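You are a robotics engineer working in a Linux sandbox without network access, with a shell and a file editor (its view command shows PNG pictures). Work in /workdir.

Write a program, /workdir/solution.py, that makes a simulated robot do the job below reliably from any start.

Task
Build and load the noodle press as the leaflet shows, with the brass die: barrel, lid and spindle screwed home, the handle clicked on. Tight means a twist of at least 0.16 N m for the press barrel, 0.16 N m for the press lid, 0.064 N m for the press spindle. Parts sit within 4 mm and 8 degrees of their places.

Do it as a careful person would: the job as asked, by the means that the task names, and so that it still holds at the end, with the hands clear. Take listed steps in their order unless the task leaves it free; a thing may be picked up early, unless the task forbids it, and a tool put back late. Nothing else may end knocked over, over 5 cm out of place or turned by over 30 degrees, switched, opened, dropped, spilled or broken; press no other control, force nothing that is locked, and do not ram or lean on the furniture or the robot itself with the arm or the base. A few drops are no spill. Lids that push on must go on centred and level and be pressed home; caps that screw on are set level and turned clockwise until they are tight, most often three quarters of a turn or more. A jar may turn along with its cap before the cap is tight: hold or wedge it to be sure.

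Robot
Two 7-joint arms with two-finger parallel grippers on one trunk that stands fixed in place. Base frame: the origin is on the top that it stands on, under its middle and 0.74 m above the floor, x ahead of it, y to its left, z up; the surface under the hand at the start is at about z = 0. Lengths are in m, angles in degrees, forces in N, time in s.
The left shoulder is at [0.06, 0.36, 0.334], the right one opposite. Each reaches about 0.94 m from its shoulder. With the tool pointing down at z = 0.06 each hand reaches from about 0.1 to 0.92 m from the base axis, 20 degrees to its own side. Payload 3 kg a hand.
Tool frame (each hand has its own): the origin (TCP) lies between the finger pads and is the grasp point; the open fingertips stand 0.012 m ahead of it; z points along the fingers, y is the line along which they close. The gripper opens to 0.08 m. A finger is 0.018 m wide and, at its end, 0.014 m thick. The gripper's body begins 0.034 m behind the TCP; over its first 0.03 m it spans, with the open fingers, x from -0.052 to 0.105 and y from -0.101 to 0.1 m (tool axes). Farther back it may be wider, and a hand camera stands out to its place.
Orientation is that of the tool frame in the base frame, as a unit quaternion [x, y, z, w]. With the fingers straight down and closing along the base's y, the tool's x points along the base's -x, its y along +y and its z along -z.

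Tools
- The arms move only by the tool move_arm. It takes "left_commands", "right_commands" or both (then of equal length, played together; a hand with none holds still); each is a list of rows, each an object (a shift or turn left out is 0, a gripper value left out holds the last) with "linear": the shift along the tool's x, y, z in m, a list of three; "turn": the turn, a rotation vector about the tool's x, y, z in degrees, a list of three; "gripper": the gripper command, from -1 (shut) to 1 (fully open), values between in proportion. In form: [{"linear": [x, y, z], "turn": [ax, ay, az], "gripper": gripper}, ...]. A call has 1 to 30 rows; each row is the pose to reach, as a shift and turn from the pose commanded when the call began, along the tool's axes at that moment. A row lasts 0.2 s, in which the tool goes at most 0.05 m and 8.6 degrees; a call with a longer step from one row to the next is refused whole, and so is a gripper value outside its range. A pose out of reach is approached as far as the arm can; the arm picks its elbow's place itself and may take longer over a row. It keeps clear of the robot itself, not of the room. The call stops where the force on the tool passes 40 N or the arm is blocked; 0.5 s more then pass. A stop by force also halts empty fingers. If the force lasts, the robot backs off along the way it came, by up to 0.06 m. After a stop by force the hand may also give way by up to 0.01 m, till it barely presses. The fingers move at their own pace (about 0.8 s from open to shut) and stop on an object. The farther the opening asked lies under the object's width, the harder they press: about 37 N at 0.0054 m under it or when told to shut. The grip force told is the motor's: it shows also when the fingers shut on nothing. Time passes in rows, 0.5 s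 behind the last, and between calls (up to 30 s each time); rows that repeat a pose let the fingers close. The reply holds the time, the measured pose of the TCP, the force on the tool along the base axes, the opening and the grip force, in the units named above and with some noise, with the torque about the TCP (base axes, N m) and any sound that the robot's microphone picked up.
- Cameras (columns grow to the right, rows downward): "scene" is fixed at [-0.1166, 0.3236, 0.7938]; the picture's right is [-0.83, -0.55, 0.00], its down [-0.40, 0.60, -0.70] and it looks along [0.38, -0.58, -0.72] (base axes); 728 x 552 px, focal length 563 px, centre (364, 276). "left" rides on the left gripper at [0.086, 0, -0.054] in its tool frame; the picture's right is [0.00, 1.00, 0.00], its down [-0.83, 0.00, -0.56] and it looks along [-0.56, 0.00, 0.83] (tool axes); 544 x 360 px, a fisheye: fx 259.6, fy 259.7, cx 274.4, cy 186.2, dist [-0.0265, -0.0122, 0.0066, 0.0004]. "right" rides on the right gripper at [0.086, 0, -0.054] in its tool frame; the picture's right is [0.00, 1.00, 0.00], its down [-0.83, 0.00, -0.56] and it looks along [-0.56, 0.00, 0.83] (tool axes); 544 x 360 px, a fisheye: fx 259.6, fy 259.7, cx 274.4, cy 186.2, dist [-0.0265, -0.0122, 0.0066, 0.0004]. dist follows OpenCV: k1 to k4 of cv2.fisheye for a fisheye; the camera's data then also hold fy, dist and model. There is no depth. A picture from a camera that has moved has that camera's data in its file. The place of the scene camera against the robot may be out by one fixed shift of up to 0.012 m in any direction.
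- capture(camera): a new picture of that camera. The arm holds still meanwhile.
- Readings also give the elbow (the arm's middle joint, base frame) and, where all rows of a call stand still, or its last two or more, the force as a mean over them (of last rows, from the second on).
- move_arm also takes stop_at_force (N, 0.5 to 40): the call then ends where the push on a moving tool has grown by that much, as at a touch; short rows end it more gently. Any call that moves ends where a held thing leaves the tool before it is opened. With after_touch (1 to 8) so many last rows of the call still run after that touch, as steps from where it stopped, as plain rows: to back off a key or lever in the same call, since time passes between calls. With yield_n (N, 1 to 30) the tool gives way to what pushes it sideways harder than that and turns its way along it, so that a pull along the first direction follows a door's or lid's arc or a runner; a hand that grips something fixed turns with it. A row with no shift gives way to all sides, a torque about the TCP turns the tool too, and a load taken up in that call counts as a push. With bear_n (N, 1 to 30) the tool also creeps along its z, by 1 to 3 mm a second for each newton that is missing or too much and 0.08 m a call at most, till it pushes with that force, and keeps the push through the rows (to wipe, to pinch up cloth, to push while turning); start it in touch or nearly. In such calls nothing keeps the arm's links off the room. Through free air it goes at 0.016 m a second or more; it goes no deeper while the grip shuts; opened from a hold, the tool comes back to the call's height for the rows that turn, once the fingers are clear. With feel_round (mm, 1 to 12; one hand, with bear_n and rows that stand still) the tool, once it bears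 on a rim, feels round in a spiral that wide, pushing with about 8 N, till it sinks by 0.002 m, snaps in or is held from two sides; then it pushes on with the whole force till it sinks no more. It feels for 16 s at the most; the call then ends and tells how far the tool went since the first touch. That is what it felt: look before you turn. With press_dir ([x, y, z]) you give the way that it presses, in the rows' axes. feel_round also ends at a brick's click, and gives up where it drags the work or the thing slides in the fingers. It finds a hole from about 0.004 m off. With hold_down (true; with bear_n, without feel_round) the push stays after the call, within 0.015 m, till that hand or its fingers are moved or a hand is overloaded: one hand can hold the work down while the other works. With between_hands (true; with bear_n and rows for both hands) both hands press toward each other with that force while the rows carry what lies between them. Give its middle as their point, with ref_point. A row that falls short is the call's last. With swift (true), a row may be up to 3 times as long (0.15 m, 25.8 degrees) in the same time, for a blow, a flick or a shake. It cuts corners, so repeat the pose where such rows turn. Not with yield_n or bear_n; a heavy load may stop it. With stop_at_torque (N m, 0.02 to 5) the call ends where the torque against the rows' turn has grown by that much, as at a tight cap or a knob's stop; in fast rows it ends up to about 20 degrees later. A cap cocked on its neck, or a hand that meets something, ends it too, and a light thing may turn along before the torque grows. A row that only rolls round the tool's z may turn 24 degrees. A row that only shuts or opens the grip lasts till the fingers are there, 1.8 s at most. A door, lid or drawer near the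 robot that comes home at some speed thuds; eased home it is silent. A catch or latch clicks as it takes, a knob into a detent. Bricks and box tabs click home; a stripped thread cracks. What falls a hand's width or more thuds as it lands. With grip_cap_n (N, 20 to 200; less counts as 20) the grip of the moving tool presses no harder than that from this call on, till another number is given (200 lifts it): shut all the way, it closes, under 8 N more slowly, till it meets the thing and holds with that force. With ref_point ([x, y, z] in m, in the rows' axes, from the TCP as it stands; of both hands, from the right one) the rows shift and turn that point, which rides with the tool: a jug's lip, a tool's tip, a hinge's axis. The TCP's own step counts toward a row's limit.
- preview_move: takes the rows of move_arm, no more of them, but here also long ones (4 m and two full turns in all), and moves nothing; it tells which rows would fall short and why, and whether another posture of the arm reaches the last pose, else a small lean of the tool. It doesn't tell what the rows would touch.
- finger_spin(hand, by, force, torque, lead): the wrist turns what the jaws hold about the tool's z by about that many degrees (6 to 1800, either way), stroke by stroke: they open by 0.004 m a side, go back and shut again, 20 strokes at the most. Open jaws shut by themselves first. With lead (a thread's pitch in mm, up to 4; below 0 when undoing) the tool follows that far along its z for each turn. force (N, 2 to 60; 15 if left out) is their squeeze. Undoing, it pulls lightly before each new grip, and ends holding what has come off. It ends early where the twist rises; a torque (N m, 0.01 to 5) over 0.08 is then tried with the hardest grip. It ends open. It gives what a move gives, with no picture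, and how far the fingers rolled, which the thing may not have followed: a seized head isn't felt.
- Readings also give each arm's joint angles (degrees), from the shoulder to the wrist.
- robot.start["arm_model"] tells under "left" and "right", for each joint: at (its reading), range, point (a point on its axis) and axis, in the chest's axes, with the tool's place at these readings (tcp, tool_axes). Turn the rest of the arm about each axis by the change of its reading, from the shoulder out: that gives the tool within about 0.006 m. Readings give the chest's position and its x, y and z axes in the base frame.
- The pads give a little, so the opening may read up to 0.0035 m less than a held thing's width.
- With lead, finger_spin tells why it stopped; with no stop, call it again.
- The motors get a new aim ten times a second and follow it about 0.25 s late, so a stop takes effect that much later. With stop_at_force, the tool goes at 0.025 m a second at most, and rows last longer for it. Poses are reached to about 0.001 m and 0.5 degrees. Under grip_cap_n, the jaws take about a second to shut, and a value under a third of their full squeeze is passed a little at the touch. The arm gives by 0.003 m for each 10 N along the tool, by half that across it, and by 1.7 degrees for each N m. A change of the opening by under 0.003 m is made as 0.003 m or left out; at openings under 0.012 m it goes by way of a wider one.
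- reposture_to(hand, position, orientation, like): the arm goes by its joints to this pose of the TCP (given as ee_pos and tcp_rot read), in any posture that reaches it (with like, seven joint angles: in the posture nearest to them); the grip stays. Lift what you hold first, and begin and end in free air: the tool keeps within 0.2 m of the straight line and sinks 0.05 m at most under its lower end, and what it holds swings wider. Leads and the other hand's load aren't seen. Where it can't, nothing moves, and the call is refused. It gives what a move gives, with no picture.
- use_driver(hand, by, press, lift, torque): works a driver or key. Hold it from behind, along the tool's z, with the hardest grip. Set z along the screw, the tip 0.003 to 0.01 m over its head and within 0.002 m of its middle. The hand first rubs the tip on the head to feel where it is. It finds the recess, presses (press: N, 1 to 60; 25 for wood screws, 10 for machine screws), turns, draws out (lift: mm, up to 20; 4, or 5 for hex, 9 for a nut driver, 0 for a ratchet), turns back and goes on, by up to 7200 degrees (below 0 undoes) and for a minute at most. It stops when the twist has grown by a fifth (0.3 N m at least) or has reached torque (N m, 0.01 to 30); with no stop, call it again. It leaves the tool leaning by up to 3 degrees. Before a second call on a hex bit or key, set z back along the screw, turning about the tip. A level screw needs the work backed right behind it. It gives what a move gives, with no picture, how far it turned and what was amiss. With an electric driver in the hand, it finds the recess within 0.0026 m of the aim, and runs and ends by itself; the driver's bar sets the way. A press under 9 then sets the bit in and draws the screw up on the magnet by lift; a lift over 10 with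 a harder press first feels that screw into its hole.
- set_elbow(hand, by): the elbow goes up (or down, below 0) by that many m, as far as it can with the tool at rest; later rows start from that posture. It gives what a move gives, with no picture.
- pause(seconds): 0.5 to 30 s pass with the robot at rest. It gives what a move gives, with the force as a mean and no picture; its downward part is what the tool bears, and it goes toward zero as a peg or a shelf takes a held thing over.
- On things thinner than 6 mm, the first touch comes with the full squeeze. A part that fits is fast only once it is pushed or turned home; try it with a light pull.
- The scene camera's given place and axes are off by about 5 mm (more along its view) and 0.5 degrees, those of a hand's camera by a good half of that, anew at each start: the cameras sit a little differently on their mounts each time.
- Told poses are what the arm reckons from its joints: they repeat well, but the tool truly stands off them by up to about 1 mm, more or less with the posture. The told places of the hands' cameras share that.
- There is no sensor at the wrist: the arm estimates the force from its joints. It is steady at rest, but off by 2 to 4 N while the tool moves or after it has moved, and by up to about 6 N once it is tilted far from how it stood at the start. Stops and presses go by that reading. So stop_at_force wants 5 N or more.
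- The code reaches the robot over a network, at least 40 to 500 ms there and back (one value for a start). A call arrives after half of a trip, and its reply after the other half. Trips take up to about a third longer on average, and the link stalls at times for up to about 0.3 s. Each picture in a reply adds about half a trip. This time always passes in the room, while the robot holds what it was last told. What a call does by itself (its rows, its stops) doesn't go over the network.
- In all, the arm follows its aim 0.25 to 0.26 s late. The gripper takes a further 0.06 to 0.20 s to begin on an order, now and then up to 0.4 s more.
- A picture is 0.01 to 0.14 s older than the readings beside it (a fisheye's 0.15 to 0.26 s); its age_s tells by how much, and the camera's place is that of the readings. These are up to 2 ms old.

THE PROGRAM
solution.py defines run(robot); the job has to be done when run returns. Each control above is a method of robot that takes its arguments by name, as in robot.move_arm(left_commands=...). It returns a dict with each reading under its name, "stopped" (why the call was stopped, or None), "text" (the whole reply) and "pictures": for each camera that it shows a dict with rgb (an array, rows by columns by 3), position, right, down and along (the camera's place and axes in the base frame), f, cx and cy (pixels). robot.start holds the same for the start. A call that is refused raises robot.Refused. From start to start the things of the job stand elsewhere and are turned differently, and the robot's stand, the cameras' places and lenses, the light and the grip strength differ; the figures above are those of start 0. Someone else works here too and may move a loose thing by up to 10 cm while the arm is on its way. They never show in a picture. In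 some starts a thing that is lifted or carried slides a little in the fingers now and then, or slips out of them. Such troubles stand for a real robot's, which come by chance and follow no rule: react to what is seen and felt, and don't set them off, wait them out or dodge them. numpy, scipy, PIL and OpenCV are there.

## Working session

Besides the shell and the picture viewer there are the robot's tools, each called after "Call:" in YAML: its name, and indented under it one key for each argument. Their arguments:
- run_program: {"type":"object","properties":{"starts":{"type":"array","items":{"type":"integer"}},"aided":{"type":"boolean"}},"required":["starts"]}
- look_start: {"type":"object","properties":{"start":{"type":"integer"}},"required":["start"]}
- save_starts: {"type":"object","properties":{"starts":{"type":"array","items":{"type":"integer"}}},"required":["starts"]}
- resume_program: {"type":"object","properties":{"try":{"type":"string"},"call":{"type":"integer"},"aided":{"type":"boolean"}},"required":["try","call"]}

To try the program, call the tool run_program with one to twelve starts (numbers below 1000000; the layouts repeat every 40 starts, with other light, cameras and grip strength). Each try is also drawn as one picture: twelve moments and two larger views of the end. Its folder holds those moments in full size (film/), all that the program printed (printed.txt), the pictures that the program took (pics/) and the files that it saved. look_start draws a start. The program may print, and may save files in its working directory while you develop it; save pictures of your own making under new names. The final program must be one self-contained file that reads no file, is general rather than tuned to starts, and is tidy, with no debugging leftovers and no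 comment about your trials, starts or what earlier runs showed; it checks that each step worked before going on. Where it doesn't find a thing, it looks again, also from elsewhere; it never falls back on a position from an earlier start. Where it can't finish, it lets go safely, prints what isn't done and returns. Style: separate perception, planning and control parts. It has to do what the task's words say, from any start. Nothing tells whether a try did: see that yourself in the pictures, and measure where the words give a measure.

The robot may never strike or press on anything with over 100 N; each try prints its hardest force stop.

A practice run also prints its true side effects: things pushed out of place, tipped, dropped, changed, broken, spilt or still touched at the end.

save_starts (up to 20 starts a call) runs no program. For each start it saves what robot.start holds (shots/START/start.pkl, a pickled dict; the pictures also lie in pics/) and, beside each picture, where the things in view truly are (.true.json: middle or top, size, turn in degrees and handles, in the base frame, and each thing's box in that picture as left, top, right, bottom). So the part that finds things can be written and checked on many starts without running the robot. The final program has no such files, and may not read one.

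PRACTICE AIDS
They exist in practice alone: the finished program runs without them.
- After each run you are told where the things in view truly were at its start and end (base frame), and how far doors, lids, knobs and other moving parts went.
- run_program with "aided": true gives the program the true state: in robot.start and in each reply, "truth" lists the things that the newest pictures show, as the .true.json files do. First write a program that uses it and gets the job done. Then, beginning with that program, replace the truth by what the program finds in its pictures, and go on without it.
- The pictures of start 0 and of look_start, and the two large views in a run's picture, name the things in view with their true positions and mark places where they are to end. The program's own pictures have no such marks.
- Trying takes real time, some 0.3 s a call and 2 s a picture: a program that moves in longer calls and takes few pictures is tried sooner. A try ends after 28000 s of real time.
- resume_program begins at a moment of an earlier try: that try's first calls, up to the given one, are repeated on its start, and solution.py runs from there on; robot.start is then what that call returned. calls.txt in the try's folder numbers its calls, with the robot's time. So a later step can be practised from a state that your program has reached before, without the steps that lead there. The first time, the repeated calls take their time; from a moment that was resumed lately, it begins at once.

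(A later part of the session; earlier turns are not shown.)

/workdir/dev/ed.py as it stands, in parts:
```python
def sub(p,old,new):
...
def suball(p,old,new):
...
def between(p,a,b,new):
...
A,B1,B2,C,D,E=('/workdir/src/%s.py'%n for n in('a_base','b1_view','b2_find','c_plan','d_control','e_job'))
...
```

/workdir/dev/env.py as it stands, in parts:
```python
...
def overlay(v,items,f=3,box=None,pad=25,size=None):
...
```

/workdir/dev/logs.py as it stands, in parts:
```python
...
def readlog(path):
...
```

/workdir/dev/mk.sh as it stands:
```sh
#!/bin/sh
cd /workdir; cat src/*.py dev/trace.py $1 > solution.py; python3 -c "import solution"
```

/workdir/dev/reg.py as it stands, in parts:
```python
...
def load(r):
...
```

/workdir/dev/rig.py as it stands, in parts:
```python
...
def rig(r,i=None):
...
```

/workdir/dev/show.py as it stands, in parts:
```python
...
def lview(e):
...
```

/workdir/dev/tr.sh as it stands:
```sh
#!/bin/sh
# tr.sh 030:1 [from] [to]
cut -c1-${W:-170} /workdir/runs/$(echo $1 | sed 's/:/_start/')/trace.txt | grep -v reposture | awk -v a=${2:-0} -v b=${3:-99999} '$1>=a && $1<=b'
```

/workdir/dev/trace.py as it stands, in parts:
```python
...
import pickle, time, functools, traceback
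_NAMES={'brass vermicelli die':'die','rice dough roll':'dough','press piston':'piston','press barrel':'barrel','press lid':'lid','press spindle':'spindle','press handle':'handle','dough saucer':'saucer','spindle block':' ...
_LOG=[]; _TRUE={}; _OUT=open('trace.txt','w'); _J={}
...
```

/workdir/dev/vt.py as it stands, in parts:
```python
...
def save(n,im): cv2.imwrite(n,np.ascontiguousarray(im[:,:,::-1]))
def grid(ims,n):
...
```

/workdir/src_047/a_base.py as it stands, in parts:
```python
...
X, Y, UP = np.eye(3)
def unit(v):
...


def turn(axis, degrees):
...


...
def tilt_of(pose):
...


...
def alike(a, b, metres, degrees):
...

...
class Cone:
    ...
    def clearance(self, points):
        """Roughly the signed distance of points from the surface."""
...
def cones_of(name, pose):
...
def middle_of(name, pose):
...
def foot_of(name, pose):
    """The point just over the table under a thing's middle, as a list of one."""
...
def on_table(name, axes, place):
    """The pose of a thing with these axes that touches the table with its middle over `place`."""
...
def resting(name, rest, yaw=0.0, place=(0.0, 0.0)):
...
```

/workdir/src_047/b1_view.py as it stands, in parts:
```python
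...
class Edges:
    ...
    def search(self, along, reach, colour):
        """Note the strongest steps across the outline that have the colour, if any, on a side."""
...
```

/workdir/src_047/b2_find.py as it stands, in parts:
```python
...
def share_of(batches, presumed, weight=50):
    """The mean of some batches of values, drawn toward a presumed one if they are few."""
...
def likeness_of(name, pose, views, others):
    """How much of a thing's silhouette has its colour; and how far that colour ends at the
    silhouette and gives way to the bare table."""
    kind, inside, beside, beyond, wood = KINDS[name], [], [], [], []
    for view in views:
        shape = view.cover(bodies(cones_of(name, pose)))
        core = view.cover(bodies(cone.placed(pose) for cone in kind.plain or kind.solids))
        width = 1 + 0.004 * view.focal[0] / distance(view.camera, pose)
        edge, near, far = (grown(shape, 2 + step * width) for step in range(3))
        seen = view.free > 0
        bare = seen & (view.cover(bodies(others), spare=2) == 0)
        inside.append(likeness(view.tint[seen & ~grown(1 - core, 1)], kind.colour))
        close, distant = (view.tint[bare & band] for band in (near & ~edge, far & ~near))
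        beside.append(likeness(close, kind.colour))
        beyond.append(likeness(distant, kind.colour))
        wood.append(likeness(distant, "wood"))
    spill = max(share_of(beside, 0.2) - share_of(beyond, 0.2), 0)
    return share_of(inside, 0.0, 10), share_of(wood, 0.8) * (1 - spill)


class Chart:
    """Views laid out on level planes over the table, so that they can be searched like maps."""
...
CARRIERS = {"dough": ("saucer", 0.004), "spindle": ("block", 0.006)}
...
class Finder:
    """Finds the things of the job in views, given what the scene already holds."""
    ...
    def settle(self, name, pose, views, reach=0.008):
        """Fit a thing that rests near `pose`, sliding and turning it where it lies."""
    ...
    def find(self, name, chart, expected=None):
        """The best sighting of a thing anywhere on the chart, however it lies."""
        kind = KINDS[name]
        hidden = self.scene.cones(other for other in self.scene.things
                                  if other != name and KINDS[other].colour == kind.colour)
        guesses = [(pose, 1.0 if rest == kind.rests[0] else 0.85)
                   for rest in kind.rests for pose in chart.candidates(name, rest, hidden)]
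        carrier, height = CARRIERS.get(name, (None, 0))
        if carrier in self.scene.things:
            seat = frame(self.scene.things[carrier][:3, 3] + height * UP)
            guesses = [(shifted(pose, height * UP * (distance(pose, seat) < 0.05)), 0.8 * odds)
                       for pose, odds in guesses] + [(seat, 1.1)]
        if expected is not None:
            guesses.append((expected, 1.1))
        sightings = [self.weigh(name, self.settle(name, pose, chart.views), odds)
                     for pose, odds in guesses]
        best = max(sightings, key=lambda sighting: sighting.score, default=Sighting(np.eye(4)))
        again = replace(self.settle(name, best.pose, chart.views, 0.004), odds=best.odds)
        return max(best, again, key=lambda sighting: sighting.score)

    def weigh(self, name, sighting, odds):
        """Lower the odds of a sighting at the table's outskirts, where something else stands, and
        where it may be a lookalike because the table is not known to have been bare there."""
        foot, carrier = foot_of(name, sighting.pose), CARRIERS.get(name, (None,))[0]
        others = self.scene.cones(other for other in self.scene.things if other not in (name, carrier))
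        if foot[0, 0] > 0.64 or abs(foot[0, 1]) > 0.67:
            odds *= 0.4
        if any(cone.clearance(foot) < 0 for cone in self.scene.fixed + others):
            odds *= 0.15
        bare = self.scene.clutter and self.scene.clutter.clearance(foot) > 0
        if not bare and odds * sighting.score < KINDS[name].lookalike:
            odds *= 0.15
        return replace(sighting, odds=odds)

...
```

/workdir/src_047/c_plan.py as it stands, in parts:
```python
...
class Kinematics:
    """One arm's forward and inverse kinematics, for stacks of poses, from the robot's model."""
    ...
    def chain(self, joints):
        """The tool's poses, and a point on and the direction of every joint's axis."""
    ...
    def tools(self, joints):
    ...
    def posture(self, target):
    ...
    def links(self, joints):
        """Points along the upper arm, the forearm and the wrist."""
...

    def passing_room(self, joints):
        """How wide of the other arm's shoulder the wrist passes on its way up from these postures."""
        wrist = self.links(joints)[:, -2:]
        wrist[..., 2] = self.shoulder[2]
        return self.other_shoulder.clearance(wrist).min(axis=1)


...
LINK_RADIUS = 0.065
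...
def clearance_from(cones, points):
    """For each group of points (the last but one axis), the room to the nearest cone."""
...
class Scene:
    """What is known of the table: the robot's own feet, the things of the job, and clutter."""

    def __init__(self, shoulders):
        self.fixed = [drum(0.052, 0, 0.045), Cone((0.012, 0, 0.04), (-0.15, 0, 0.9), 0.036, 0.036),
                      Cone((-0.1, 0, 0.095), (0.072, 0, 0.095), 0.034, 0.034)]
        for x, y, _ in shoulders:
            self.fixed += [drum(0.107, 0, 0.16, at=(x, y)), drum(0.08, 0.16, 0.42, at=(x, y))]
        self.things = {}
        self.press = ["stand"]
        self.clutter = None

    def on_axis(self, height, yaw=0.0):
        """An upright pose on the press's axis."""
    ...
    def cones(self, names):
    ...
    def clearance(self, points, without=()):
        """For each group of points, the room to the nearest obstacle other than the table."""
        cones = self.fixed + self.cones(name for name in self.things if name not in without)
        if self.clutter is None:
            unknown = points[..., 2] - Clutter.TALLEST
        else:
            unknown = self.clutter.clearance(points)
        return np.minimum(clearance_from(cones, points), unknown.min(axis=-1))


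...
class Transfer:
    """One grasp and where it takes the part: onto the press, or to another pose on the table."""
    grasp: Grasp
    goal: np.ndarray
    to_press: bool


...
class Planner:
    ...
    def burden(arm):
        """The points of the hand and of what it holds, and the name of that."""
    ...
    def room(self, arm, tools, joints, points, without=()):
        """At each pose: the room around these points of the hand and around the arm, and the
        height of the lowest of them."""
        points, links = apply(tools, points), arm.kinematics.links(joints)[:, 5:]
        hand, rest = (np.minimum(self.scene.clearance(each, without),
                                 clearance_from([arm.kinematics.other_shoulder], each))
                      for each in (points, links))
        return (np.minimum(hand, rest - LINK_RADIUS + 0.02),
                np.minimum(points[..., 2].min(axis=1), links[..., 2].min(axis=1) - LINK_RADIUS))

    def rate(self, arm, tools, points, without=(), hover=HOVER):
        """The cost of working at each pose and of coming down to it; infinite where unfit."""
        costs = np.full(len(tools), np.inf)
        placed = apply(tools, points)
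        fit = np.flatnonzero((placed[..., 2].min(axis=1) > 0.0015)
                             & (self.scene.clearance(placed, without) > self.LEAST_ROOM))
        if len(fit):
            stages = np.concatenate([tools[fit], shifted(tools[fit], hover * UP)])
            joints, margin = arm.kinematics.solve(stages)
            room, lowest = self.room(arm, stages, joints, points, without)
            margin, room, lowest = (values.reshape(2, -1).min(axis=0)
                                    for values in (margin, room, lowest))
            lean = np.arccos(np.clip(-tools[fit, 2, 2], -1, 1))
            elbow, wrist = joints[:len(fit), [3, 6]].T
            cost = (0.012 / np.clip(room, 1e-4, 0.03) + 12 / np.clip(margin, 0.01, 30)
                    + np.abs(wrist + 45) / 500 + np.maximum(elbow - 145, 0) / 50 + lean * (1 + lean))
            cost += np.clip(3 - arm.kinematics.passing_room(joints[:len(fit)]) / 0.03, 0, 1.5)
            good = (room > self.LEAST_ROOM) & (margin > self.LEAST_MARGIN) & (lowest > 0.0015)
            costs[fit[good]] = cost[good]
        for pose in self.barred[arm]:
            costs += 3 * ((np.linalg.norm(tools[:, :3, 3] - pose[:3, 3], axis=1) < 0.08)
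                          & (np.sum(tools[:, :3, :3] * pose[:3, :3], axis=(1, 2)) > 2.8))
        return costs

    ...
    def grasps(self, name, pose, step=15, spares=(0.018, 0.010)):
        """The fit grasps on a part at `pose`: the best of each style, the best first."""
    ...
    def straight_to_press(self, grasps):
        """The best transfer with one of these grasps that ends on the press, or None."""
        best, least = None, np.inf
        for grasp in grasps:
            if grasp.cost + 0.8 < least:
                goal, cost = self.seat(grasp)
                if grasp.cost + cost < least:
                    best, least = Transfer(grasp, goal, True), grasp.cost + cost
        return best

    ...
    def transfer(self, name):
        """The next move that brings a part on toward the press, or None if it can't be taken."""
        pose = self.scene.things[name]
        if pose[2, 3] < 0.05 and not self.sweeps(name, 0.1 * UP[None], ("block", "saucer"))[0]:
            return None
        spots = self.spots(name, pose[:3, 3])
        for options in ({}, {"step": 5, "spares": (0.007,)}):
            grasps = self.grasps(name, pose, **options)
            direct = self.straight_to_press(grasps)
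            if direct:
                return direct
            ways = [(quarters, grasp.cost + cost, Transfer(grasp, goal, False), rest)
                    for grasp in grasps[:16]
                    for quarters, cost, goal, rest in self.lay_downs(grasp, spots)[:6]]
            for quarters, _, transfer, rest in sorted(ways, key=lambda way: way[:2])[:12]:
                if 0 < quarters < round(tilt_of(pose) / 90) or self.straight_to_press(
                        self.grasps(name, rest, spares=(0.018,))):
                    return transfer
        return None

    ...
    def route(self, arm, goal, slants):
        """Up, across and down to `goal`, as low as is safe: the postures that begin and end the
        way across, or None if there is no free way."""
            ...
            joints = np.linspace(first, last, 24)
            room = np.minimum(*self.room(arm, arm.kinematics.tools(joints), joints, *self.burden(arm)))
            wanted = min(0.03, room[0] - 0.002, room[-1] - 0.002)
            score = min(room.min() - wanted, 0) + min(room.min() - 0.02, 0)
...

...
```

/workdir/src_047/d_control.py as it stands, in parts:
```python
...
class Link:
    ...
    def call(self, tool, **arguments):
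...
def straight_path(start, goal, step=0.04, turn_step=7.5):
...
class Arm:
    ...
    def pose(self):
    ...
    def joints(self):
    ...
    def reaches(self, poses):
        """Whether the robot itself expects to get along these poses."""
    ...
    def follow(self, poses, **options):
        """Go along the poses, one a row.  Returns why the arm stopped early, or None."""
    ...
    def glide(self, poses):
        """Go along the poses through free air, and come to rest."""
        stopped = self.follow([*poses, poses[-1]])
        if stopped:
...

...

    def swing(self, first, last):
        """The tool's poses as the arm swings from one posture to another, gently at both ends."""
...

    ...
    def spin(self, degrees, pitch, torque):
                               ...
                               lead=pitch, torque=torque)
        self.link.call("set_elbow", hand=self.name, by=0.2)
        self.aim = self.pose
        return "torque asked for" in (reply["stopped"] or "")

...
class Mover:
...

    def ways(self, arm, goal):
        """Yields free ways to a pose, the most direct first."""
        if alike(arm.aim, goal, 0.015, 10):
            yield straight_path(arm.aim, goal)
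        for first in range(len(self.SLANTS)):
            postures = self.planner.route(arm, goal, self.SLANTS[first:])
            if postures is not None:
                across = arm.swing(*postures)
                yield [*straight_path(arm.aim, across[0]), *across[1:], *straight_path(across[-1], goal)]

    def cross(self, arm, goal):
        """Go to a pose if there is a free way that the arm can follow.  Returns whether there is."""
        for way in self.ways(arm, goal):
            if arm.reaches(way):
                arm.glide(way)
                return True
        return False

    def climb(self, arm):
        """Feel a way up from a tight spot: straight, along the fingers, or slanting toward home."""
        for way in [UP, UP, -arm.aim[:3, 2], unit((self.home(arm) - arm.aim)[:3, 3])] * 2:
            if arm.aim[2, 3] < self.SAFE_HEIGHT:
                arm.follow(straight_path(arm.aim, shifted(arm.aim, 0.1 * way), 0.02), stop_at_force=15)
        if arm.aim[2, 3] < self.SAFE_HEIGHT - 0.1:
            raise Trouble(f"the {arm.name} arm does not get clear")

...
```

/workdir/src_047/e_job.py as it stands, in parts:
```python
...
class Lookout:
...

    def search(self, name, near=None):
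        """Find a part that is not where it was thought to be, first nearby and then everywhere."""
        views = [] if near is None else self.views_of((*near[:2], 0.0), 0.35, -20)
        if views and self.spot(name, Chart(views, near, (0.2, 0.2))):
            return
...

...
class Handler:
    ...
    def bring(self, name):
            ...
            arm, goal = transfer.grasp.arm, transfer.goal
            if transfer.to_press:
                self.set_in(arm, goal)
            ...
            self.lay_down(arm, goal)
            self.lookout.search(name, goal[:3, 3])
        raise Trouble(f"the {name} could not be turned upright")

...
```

View /workdir/v/a.png

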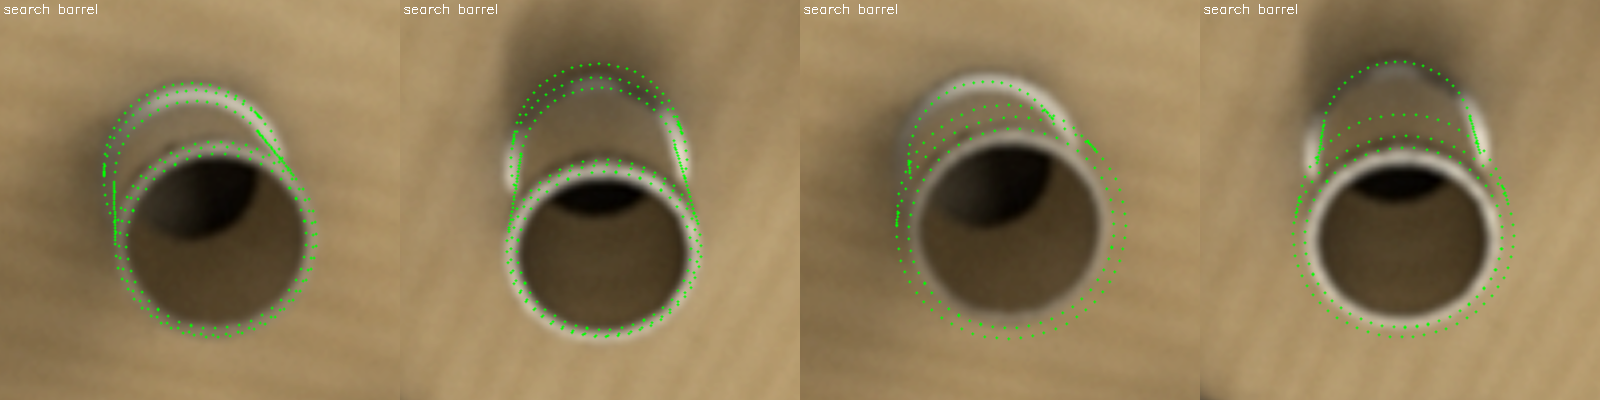

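```bash
cd /workdir && W=200 dev/tr.sh 047:58 | grep  "lid" | head -24; cat > /tmp/a.py <<'E'
import sys; sys.path.insert(0,'/workdir/dev')
from rig import *
from show import lview
L=readlog('runs/047_start58'); ims=[]
for i,e in enumerate(L):
    t=[t for t in e['truth'] or [] if t['name']=='press lid']
    if t and t[0]['tilt']>170 and t[0]['centre'][2]<.025 and 'lid' in e['tag']:
        t=t[0]; sc,pl=rig('047:58',i); F=Finder(sc); v=lview(e); out=[]
        for rest in(180,0):
            s=F.settle('lid',resting('lid',rest,0,np.array(t['centre'])),[v]); out.append('%.2f %.2f %.2f'%(s.support,s.fill,s.free))
            if rest: ims.append(overlay(v,[('lid',s.pose)],3,size=300))
        print(i,e['tag'],t['centre'],out)
save('v/a.png',grid(ims[:10],5))
E
python3 /tmp/a.py
```

```text
 260.7  slide 24 0.68 [0.0, 0.0, -0.0] 0.0 deg err [-0.9, -0.3, -0.2] tilt 23/23 (before err [-1.0, -0.3, -0.3] tilt 23/23)
 362.2  slide 33 0.59 [-0.6, -0.0, 0.5] 0.1 deg err [-0.4, 1.7, -1.1] tilt 0/0 (before err [-0.2, 1.2, -0.6] tilt 0/0)
 475.3  slide 41 0.64 [0.0, -0.0, -0.1] 0.1 deg err [-1.2, 0.4, 0.3] tilt 93/93 (before err [-1.2, 0.4, 0.3] tilt 93/93)
 537.7  slide 46 0.65 [0.1, 0.0, 0.3] 0.3 deg err [0.3, -1.1, 1.3] tilt 0/0 (before err [0.5, -1.4, 1.6] tilt 0/0)
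 773.8  slide 54 0.36 [0.9, 0.0, -0.4] 0.5 deg err [-0.4, 1.5, 0.9] tilt 1/0 (before err [-0.6, 2.2, 0.5] tilt 0/0)
 863.8  slide 62 0.71 [0.5, 0.0, -0.2] 0.3 deg err [0.2, 0.2, -0.1] tilt 0/0 (before err [0.1, 0.5, -0.3] tilt 0/0)
 875.4 FIT lid
 875.4  plan lid right press lean 0->0 open 0.076 cost 1.6 cpu 0.4
 880.4  see 64 lid 0.50 True err [0.2, 0.9, -0.5] tilt 0/0
 902.0 DROP lid tilt 90 [440.0, -100.0, 121.5]
 906.7 TROUBLE the lid slipped out of the fingers
 906.7 RECOVER lid [0.439, -0.1, 0.121]
 927.3  see 67 lid 0.43 True err [0.3, 0.6, -0.5] tilt 180/180
 927.3  plan lid left table [0.449, -0.084, 0.031] tilt 94 lean 45->41 open 0.076 cost 2.9 cpu 6.5
 953.7  see 68 lid 0.00 False err [-2.7, 3.6, -0.5] tilt 0/180
 963.4  see 70 lid 0.47 True err [-0.7, 1.1, -0.5] tilt 180/180
 963.4  plan lid left table [0.445, -0.082, 0.031] tilt 94 lean 45->41 open 0.076 cost 3.0 cpu 6.2
 974.3  see 71 lid 0.46 True err [2.2, -0.2, -0.5] tilt 180/180
 992.9 TROUBLE the lid slipped out of the fingers
 992.9 RECOVER lid [0.393, -0.02, 0.064]
1013.4  see 74 lid 0.40 True err [0.2, 0.6, -0.5] tilt 180/180
1013.4  plan lid left table [0.431, -0.116, 0.029] tilt 90 lean 30->60 open 0.076 cost 2.5 cpu 6.3
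1028.6  see 75 lid 0.13 True err [-2.6, -0.6, -0.5] tilt 180/180
1038.5 TROUBLE the lid does not sit between the fingers as it should
66 search lid [0.459, -0.062, 0.019] ['0.59 0.88 0.99', '0.52 0.89 0.99']
67 search lid [0.459, -0.062, 0.019] ['0.57 0.87 0.99', '0.51 0.87 0.99']
68 confirm lid [0.39, -0.02, 0.019] ['0.00 1.00 1.00', '0.00 1.00 1.00']
69 search lid [0.39, -0.02, 0.019] ['0.62 0.90 0.98', '0.51 0.90 0.97']
70 search lid [0.39, -0.02, 0.019] ['0.64 0.94 0.96', '0.54 0.95 0.91']
71 confirm lid [0.39, -0.02, 0.019] ['0.61 0.90 0.87', '0.50 0.91 0.71']
72 close_on lid [0.391, -0.019, 0.019] ['0.64 0.84 0.63', '0.38 0.83 0.24']
73 search lid [0.391, -0.019, 0.019] ['0.53 0.93 0.98', '0.49 0.93 0.94']
74 search lid [0.391, -0.019, 0.019] ['0.60 0.94 0.96', '0.53 0.94 0.93']
75 confirm lid [0.391, -0.019, 0.019] ['0.49 0.28 0.94', '0.13 0.19 0.87']
76 close_on lid [0.391, -0.02, 0.019] ['0.26 0.84 0.17', '0.06 0.55 0.33']
80 close_on lid [0.391, -0.018, 0.019] ['0.59 0.85 0.88', '0.40 0.83 0.20']
```

View /workdir/v/a.png

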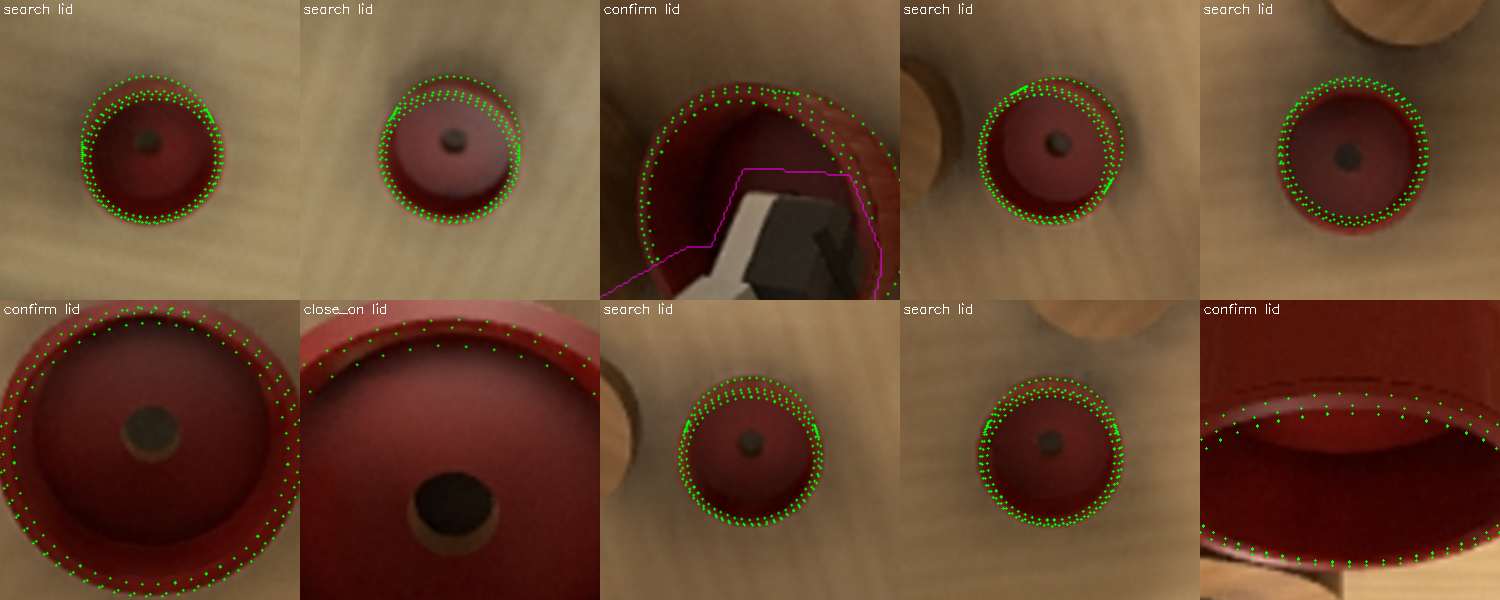

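```bash
cd /workdir && cat dev/ed.py; cat > /tmp/a.py <<'E'
import sys; sys.path.insert(0,'/workdir/dev')
from rig import *
rows=[]
def forearm(kin,joints,swivels):
    _,p,_=kin.chain(joints); sh,el,wr=p[:,0],p[:,3],p[:,5]; ax=unit(wr-sh)
    els=[wr+np.einsum('nij,nj->ni',turn(ax*s,1.0),el-wr) for s in swivels]
    return np.stack([e+t*(wr-e) for e in els for t in (0,.2,.4,.6,.8)],1)
for r in sorted(glob.glob('runs/046_*')+glob.glob('runs/047_*')+glob.glob('runs/045_*')):
    if not os.path.isdir(r): continue
    k=int(r.split('start')[1]); st=pickle.load(open('shots/%d/start.pkl'%(k%20),'rb')); K={n:Kinematics(st,n) for n in('left','right')}
    L=pickle.load(open(r+'/log.pkl','rb'))
    for i,e in enumerate(L):
        if 'stand' not in e['things']: continue
        kin=K[e['arm']]; q=kin.posture(e['tool']); cones=[c for n in e['mounted'] for c in cones_of(n,e['things'][n])]
        rows.append((clearance_from(cones,forearm(kin,e['joints'][None],(0,)))[0],clearance_from(cones,forearm(kin,q[None],(0,)))[0],clearance_from(cones,forearm(kin,q[None],(-30,0,30)))[0],r[5:],i,e['tag'],e['arm'],np.round(e['tool'][:3,3],2),np.round(e['joints'])))
rows.sort(key=lambda x:x[2])
for x in rows[:16]: print(np.round(x[:3],3),*x[3:])
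E
python3 /tmp/a.py
```

```text
def sub(p,old,new):
    s=open(p).read(); assert old in s,(p,old[:60]); open(p,'w').write(s.replace(old,new,1))
def suball(p,old,new):
    s=open(p).read(); assert old in s,(p,old[:60]); open(p,'w').write(s.replace(old,new))
def between(p,a,b,new):
    s=open(p).read(); i=s.index(a); j=s.index(b,i) if b else len(s); open(p,'w').write(s[:i]+new+s[j:])
A,B1,B2,C,D,E=('/workdir/src/%s.py'%n for n in('a_base','b1_view','b2_find','c_plan','d_control','e_job'))
T='/workdir/dev/trace.py'
[0.056 0.106 0.08 ] 047_start53 86 close_on handle left [ 0.31 -0.38  0.02] [ 50.  78.  43.  52. -48.  64. -38.]
[0.066 0.122 0.091] 045_start13 45 close_on handle left [ 0.25 -0.39  0.02] [ 51.  64.  29.  81.   2.  23. -64.]
[0.103 0.126 0.094] 046_start17 44 close_on handle left [ 0.28 -0.37  0.02] [ 63.  67.  16.  61. -18.  54.  18.]
[0.052 0.133 0.1  ] 047_start53 92 confirm handle left [ 0.29 -0.45  0.08] [ 45.  76.  46.  62. -41.  32. -20.]
[0.05  0.133 0.1  ] 047_start53 89 confirm handle left [ 0.28 -0.45  0.08] [ 45.  77.  48.  61. -44.  33. -19.]
[0.087 0.139 0.106] 045_start13 44 confirm handle left [ 0.25 -0.38  0.08] [ 50.  56.  30.  86.   3.  26. -63.]
[0.085 0.133 0.108] 047_start53 85 confirm handle left [ 0.31 -0.37  0.08] [ 47.  72.  46.  57. -47.  68. -37.]
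[0.079 0.167 0.11 ] 046_start3 48 close_on handle left [ 0.23 -0.31  0.02] [ 44.  62.  40.  86. -48.  50. -94.]
[0.119 0.117 0.111] 046_start16 35 close_on lid left [ 0.38 -0.21  0.02] [  32.   52.   32.   99.  -39.   41. -126.]
[0.133 0.2   0.118] 046_start17 35 close_on lid left [ 0.38 -0.13  0.02] [  27.   42.   28.  114.  -37.   32. -144.]
[0.129 0.146 0.123] 046_start17 43 confirm handle left [ 0.28 -0.37  0.08] [ 62.  60.  17.  65. -18.  57.  18.]
[0.127 0.131 0.125] 046_start17 31 close_on piston left [ 0.39 -0.27  0.02] [ 44.  56.  23.  85. -27.  45. -29.]
[0.2  0.2  0.13] 045_start14 54 close_on spindle left [ 0.32 -0.39  0.09] [ 62.  56.  12.  74. -11.  36.  -7.]
[0.109 0.2   0.135] 046_start3 47 confirm handle left [ 0.23 -0.31  0.08] [ 41.  56.  44.  90. -45.  54. -96.]
[0.2   0.2   0.135] 046_start5 31 close_on piston left [ 0.48 -0.16  0.02] [ 34.  48.  18.  97. -22.  38.  64.]
[0.2   0.2   0.136] 047_start45 44 close_on piston left [ 0.48 -0.16  0.02] [ 41.  47.  11.  97. -14.  37.  29.]
```

```bash
cd /workdir && cat > /tmp/e.py <<'E'
exec(open('/workdir/dev/ed.py').read())
sub(C,'''    def passing_room(self, joints):''','''    def forearm(self, joints, sags):
        """Points along the forearm, with the elbow let down to either side by these angles."""
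        shoulder, elbow, wrist = np.moveaxis(self.chain(joints)[1][:, [0, 3, 5]], 1, 0)
        spans = [np.einsum("nij,nj->ni", turn(unit(wrist - shoulder), sag), elbow - wrist)
                 for sag in sags]
        return np.stack([wrist + t * span for span in spans for t in np.linspace(0.2, 1, 5)], 1)

    def passing_room(self, joints):''')
sub(C,'''    """What is known of the table: the robot's own feet, the things of the job, and clutter."""

''','''    """What is known of the table: the robot's own feet, the things of the job, and clutter."""

    WALL = 0.775   # how far ahead the table ends

''')
sub(C,'''        return np.minimum(clearance_from(cones, points), unknown.min(axis=-1))
''','''        unknown = np.minimum(unknown, self.WALL - points[..., 0])
        return np.minimum(clearance_from(cones, points), unknown.min(axis=-1))
''')
sub(C,'''        return (np.minimum(hand, rest - LINK_RADIUS + 0.02),
                np.minimum(points[..., 2].min(axis=1), links[..., 2].min(axis=1) - LINK_RADIUS))
''','''        return (np.min([hand, rest - LINK_RADIUS + 0.02, self.elbow_room(arm, joints, (0,))], axis=0),
                np.minimum(points[..., 2].min(axis=1), links[..., 2].min(axis=1) - LINK_RADIUS))

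    def elbow_room(self, arm, joints, sags=(-55, -30, 0, 30, 55)):
        """The room between the forearm and the press, wherever the arm may put its elbow."""
        forearm = arm.kinematics.forearm(joints, sags)
        return clearance_from(self.scene.cones(self.scene.press), forearm) - LINK_RADIUS - 0.01
''')
sub(C,'''            good = (room > self.LEAST_ROOM)''','''            cost += np.clip(1 - self.elbow_room(arm, joints[:len(fit)]) / 0.03, 0, 1.5)
            good = (room > self.LEAST_ROOM)''')
sub(C,'''            room = np.minimum(*self.room(arm, arm.kinematics.tools(joints), joints, *self.burden(arm)))
''','''            room = np.min([*self.room(arm, arm.kinematics.tools(joints), joints, *self.burden(arm)),
                           self.elbow_room(arm, joints)], axis=0)
''')
sub(D,'''        stopped = self.follow([*poses, poses[-1]])''','''        stopped = self.follow([*poses, *poses[-1:]])''')
sub(D,'''    def swing(self, first, last):''','''    def raise_elbow(self):
        self.link.call("set_elbow", hand=self.name, by=0.2)
        self.aim = self.pose

    def swing(self, first, last):''')
sub(D,'''        self.link.call("set_elbow", hand=self.name, by=0.2)
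        self.aim = self.pose
        return "torque''','''        self.raise_elbow()
        return "torque''')
between(D,'    def ways(self, arm, goal):','    def climb(self, arm):','''    def ways(self, arm, goal):
        """Yields free ways to a pose, the most direct first, each in two legs: across, and down."""
        if alike(arm.aim, goal, 0.015, 10):
            yield [], straight_path(arm.aim, goal)
        for first in range(len(self.SLANTS)):
            postures = self.planner.route(arm, goal, self.SLANTS[first:])
            if postures is not None:
                swing = arm.swing(*postures)
                yield [*straight_path(arm.aim, swing[0]), *swing[1:]], straight_path(swing[-1], goal)

    def cross(self, arm, goal):
        """Go to a pose if there is a free way that the arm can follow.  Returns whether there is."""
        for across, down in self.ways(arm, goal):
            if arm.reaches(across + down):
                if self.planner.elbow_room(arm, arm.kinematics.posture(goal)[None]) < 0.04:
                    arm.glide(across)
                    arm.raise_elbow()
                    arm.glide(down)
                else:
                    arm.glide(across + down)
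                return True
        return False

''')
sub(B2,'''        again = replace(self.settle(name, best.pose, chart.views, 0.004), odds=best.odds)
        return max(best, again, key=lambda sighting: sighting.score)
''','''        rivals = [best, replace(self.settle(name, best.pose, chart.views, 0.004), odds=best.odds)]
        if 180 in kind.rests and abs(best.pose[2, 2]) > 0.9:
            flipped = on_table(name, best.pose[:3, :3] @ turn(X, 180), middle_of(name, best.pose))
            rivals.append(replace(self.settle(name, flipped, chart.views), odds=0.85 * best.odds))
        return max(rivals, key=lambda sighting: sighting.score)
''')
sub(B2,'''        if any(cone.clearance(foot) < 0 for cone in self.scene.fixed + others):
            odds *= 0.15
        bare = self.scene.clutter and self.scene.clutter.clearance(foot) > 0
''','''        if (any(cone.clearance(foot) < 0 for cone in self.scene.fixed + others)
                or clutter and clutter.clearance(foot + 0.07 * UP) < 0):
            odds *= 0.15
        bare = clutter and clutter.clearance(foot) > 0
''')
sub(B2,'''        foot, carrier = foot_of(name, sighting.pose), CARRIERS.get(name, (None,))[0]
''','''        foot, clutter = foot_of(name, sighting.pose), self.scene.clutter
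        carrier = CARRIERS.get(name, (None,))[0]
''')
E
python3 /tmp/e.py; cat > /tmp/a.py <<'E'
import sys; sys.path.insert(0,'/workdir/dev')
from rig import *
from show import lview
L=readlog('runs/047_start41')
for idx in((28,29),(30,31),(32,),(33,34),(35,)):
    sc,pl=rig('047:41',28); vs=[lview(L[i]) for i in idx]
    F=Finder(sc); t=[t for t in L[idx[0]]['truth'] if t['name']=='press barrel'][0]
    s=F.find('barrel',Chart(vs,t['centre'],(.2,.2))); print(idx,'%.2f'%s.score,middle_of('barrel',s.pose)-t['centre'],tilt_of(s.pose))
for i in(86,89):
    sc,pl=rig('047:53',i); t=pl.transfer('handle'); a=t.grasp.arm
    print(a.name,t.grasp.cost,tilt_of(t.grasp.tool),pl.elbow_room(a,a.kinematics.posture(t.grasp.tool)[None]))
E
python3 /tmp/a.py; grep -E " 12(8[0-9]|9[0-9])\." runs/047_start53/calls.txt | head
```

```text
(28, 29) 0.21 [0.0014 0.0008 0.    ] 0.0
(30, 31) 0.12 [0.0028 0.0027 0.    ] 0.0
(32,) 0.06 [0.0028 0.0009 0.    ] 0.0
(33, 34) 0.18 [0.0021 0.0006 0.    ] 0.0
(35,) 0.14 [0.0015 0.0009 0.    ] 0.0
left 3.3590376808763587 180.0 [-0.0159]
left 3.8585357440119994 150.0 [-0.0066]
599 1285.2 s move_arm
600 1285.3 s capture
601 1286.6 s preview_move
602 1293.2 s move_arm
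603 1294.0 s move_arm
604 1294.1 s capture
605 1295.0 s preview_move
606 1296.2 s move_arm
607 1297.6 s move_arm
```

```bash
cd /workdir && grep -h "see .* barrel .*tilt 0/0" runs/0[34]*/trace.txt | awk '{print $5}' | sort -n | tr '\n' ' '; echo; grep -l "plan barrel .* table" runs/0[34]*/trace.txt; cat > /tmp/a.py <<'E'
import sys; sys.path.insert(0,'/workdir/dev')
from rig import *
from show import lview
L=readlog('runs/047_start41'); ims=[]
for idx in((28,),(30,),(31,),(32,),(33,),(35,)):
    sc,pl=rig('047:41',28); vs=[lview(L[i]) for i in idx]
    F=Finder(sc); t=[t for t in L[idx[0]]['truth'] if t['name']=='press barrel'][0]
    s=F.settle('barrel',resting('barrel',0,0,np.array(t['centre'])),vs); print(idx,'%.2f %.2f %.2f'%(s.support,s.fill,s.free))
    ims.append(overlay(vs[0],[('barrel',s.pose)],2,size=360))
save('v/a.png',grid(ims,3))
E
python3 /tmp/a.py
```

```text
0.18 0.18 
runs/030_start3/trace.txt
runs/044_start12/trace.txt
runs/044_start14/trace.txt
runs/045_start14/trace.txt
runs/046_start3/trace.txt
runs/047_start41/trace.txt
runs/047_start58/trace.txt
(28,) 0.62 0.54 0.88
(30,) 0.65 0.37 0.95
(31,) 0.56 0.37 0.92
(32,) 0.49 0.30 0.71
(33,) 0.67 0.41 0.88
(35,) 0.55 0.35 0.91
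```

View /workdir/v/a.png

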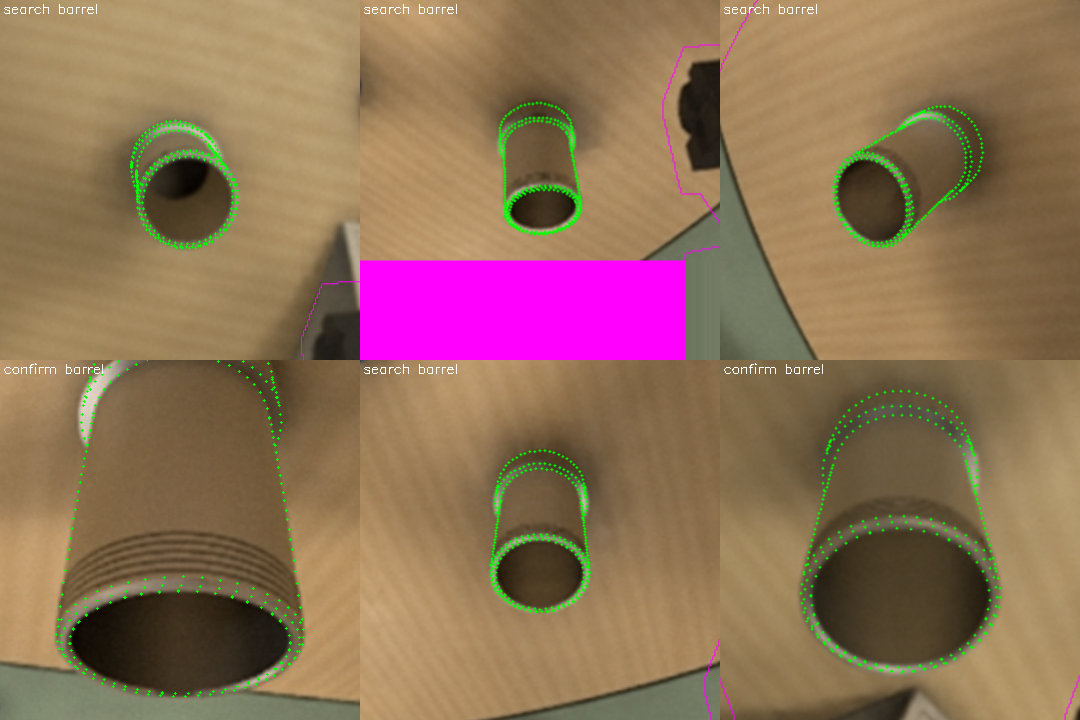

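```bash
cd /workdir && for n in die barrel piston lid spindle handle; do echo -n "$n: "; cat runs/04[4567]*/trace.txt | awk -v n=$n '/FIT/{name=$3} /on_press/ && name==n {printf "%s ",$4}'; echo; done
```

```text
die: 0.76/0.95 0.66/0.98 0.76/0.97 0.74/0.97 0.75/0.96 0.62/0.96 0.74/0.98 0.74/0.97 0.75/0.96 0.72/0.96 0.80/0.93 0.58/0.97 0.53/0.97 0.75/0.94 0.73/0.97 0.70/0.86 0.78/0.95 0.59/0.97 0.75/0.98 0.60/0.91 0.72/0.96 0.68/0.97 0.67/0.93 
barrel: 0.51/0.41 0.40/0.29 0.58/0.31 0.23/0.05 0.24/0.06 0.13/0.14 0.12/0.03 0.47/0.29 0.52/0.37 0.41/0.34 0.51/0.38 0.53/0.29 0.47/0.35 0.54/0.26 0.54/0.36 0.43/0.37 0.45/0.27 0.49/0.23 0.57/0.28 0.50/0.31 0.37/0.34 0.49/0.33 0.49/0.30 0.46/0.26 
piston: 0.68/0.90 0.69/0.95 0.71/0.96 0.72/0.89 0.73/0.90 0.69/0.96 0.68/0.89 0.73/0.95 0.72/0.89 0.67/0.90 0.71/0.90 0.67/0.88 0.65/0.89 0.72/0.91 0.61/0.90 0.72/0.88 0.66/0.91 0.65/0.89 0.11/0.00 0.07/0.00 0.70/0.92 0.66/0.91 
lid: 0.66/0.86 0.54/0.79 0.62/0.78 0.67/0.81 0.68/0.85 0.52/0.81 0.65/0.82 0.66/0.83 0.68/0.83 0.61/0.81 0.59/0.79 0.66/0.82 0.66/0.79 0.64/0.81 0.63/0.85 0.65/0.77 0.60/0.79 0.60/0.80 0.71/0.87 0.64/0.80 
spindle: 0.57/0.83 0.41/0.80 0.56/0.84 0.57/0.85 0.49/0.83 0.55/0.81 0.38/0.82 0.47/0.82 0.53/0.85 0.45/0.81 0.57/0.92 0.49/0.86 0.39/0.83 0.56/0.82 0.50/0.90 0.41/0.81 
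handle: 0.69/0.91 0.54/0.89 0.64/0.83 0.55/0.80 0.68/0.90 0.62/0.81 0.63/0.88 0.62/0.90 0.64/0.78 0.65/0.87 0.57/0.90 0.65/0.90 0.10/0.03 0.09/0.03 0.10/0.03 0.11/0.02 0.13/0.02 0.09/0.02 0.09/0.03 0.11/0.02 0.13/0.03 0.09/0.02 0.09/0.03 0.10/0.02 0.12/0.03 0.09/0.02 0.09/0.04 0.10/0.03 0.12/0.02 0.13/0.02 0.11/0.02 0.14/0.02 0.12/0.02 0.13/0.02 0.11/0.02 0.14/0.02 0.13/0.02 0.13/0.01 0.11/0.02 0.14/0.02 0.12/0.02 0.13/0.02 0.14/0.03 0.14/0.02 0.66/0.91 0.67/0.90 
```

```bash
cd /workdir && cat > /tmp/e.py <<'E'
exec(open('/workdir/dev/ed.py').read())
sub(B2,'''    return share_of(inside, 0.0, 10), share_of(wood, 0.8) * (1 - spill)
''','''    mirrored = 0.5 * (name == "barrel" and abs(pose[2, 2]) > 0.9)   # on end, it mirrors the table
    return (mirrored + (1 - mirrored) * share_of(inside, 0.0, 10),
            share_of(wood, 0.8) * (1 - spill))
''')
sub(C,'''    goal: np.ndarray
    to_press: bool
''','''    goal: np.ndarray
    rest: np.ndarray = None   # how it then comes to lie, if on the table
''')
sub(C,'Transfer(grasp, goal, True)','Transfer(grasp, goal)')
sub(C,'''Transfer(grasp, goal, False), rest)''','''Transfer(grasp, goal, rest))''')
sub(C,'''for quarters, _, transfer, rest in sorted''','''for quarters, _, transfer in sorted''')
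sub(C,'''self.grasps(name, rest, spares=(0.018,))''','''self.grasps(name, transfer.rest, spares=(0.018,))''')
sub(E,'if transfer.to_press:','if transfer.rest is None:')
sub(E,'self.lookout.search(name, goal[:3, 3])','self.lookout.search(name, goal[:3, 3], transfer.rest)')
sub(E,'def search(self, name, near=None):','def search(self, name, near=None, expected=None):')
sub(E,'Chart(views, near, (0.2, 0.2))):','Chart(views, near, (0.2, 0.2)), expected):')
suball(T,'r.to_press','r.rest is None')
E
python3 /tmp/e.py; grep -n to_press dev/*.py | cut -c1-120; cat dev/r9.py; time python3 dev/r9.py 0 1 runs/046_start1 runs/046_start3 runs/046_start10 runs/047_start41 2>&1 | cut -c1-200 | tail -30
```

```text
dev/q1.py:20:            else: out+='%s %s%s %.0f/%.0f c%.1f %.1fs | '%(n[:3],x.grasp.arm.name[0],'' if x.to_press else 
dev/r7.py:35:                w=way(P,a,shifted(x.goal,((PARTS[n].rim-PARTS[n].seat+.02) if x.to_press else .04)*UP)@np.l
dev/r7.py:36:                res+=('/'+w if w else '')+('' if x.to_press else ' table')+(' c%.1f'%x.grasp.cost if x.gras
"""r9.py part nparts runs..: survey margins: true score / best false score (rank of the true candidate)"""
from reg import *
for r in sys.argv[3:][int(sys.argv[1])::int(sys.argv[2])]:
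    L=readlog(rdir(r)); eyes={a:Eye() for a in('left','right')}; V=[mkview(e,eyes) for e in L[:8]]
    for a in eyes: eyes[a].wood=wood_tone([v for v,e in zip(V[:8],L) if e['arm']==a])
    arms=[FA(ST,n) for n in eyes]; sc=Scene([a.kinematics.shoulder for a in arms]); F=Finder(sc); ch=Chart(V[:8]); T={}
    for e in L[:8]: T.update(tru(e))
    out='%-7s'%r; f=F.settle; t0=time.process_time()
    for n in KINDS:
        S=[]
        def g(*a,**k):
            s=f(*a,**k); S.append((err(n,s.pose,T),raw(F,n,s),round(tilt_of(s.pose)))); return s
        F.settle=g; s=F.find(n,ch); sc.things[n]=s.pose
        if n=='stand': out+=' st %.2f'%s.score; continue
        good=[i for i,x in enumerate(S) if x[0]<8]
        out+=' |%s %.2f/%.2f r%s%s'%(n[:3],s.score,max([x[1] for x in S if x[0]>30],default=0),good[0] if good else '-','!%.0f'%err(n,s.pose,T) if err(n,s.pose,T)>6 else '')
    print(out,'%.0fs'%(time.process_time()-t0),flush=True)
runs/046_start1 st 0.51 |sau 0.68/0.10 r0 |blo 0.47/0.00 r0 |die 0.70/0.02 r0 |bar 0.37/0.12 r0 |dou 0.47/0.02 r0 |pis 0.59/0.00 r0 |lid 0.51/0.09 r0 |spi 0.38/0.06 r8 |han 0.54/0.10 r0 20s
runs/046_start3 st 0.44 |sau 0.62/0.12 r0!6 |blo 0.49/0.00 r0 |die 0.71/0.14 r0 |bar 0.39/0.12 r1 |dou 0.59/0.08 r0 |pis 0.66/0.00 r0 |lid 0.42/0.12 r0 |spi 0.49/0.24 r8 |han 0.61/0.10 r0 21s
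runs/046_start10 st 0.36 |sau 0.58/0.12 r0!7 |blo 0.29/0.00 r0!7 |die 0.52/0.06 r0!7 |bar 0.30/0.14 r0 |dou 0.51/0.01 r0 |pis 0.45/0.00 r0!8 |lid 0.25/0.13 r0!7 |spi 0.30/0.07 r8!7 |han 0.45/0.05 r-!9
runs/047_start41 st 0.43 |sau 0.56/0.11 r0 |blo 0.34/0.00 r0 |die 0.44/0.08 r1 |bar 0.32/0.12 r0 |dou 0.50/0.09 r0 |pis 0.56/0.00 r0 |lid 0.46/0.08 r0 |spi 0.33/0.07 r8 |han 0.51/0.09 r0 16s
real	0m51.920s
user	1m18.657s
sys	0m0.598s
```

```bash
cd /workdir && sed -i 's/x.to_press/(x.rest is None)/g' dev/r7.py && dev/mk.sh && python3 -c "import ast;ast.parse(open('solution.py').read())"
```

```text
(no output)
```

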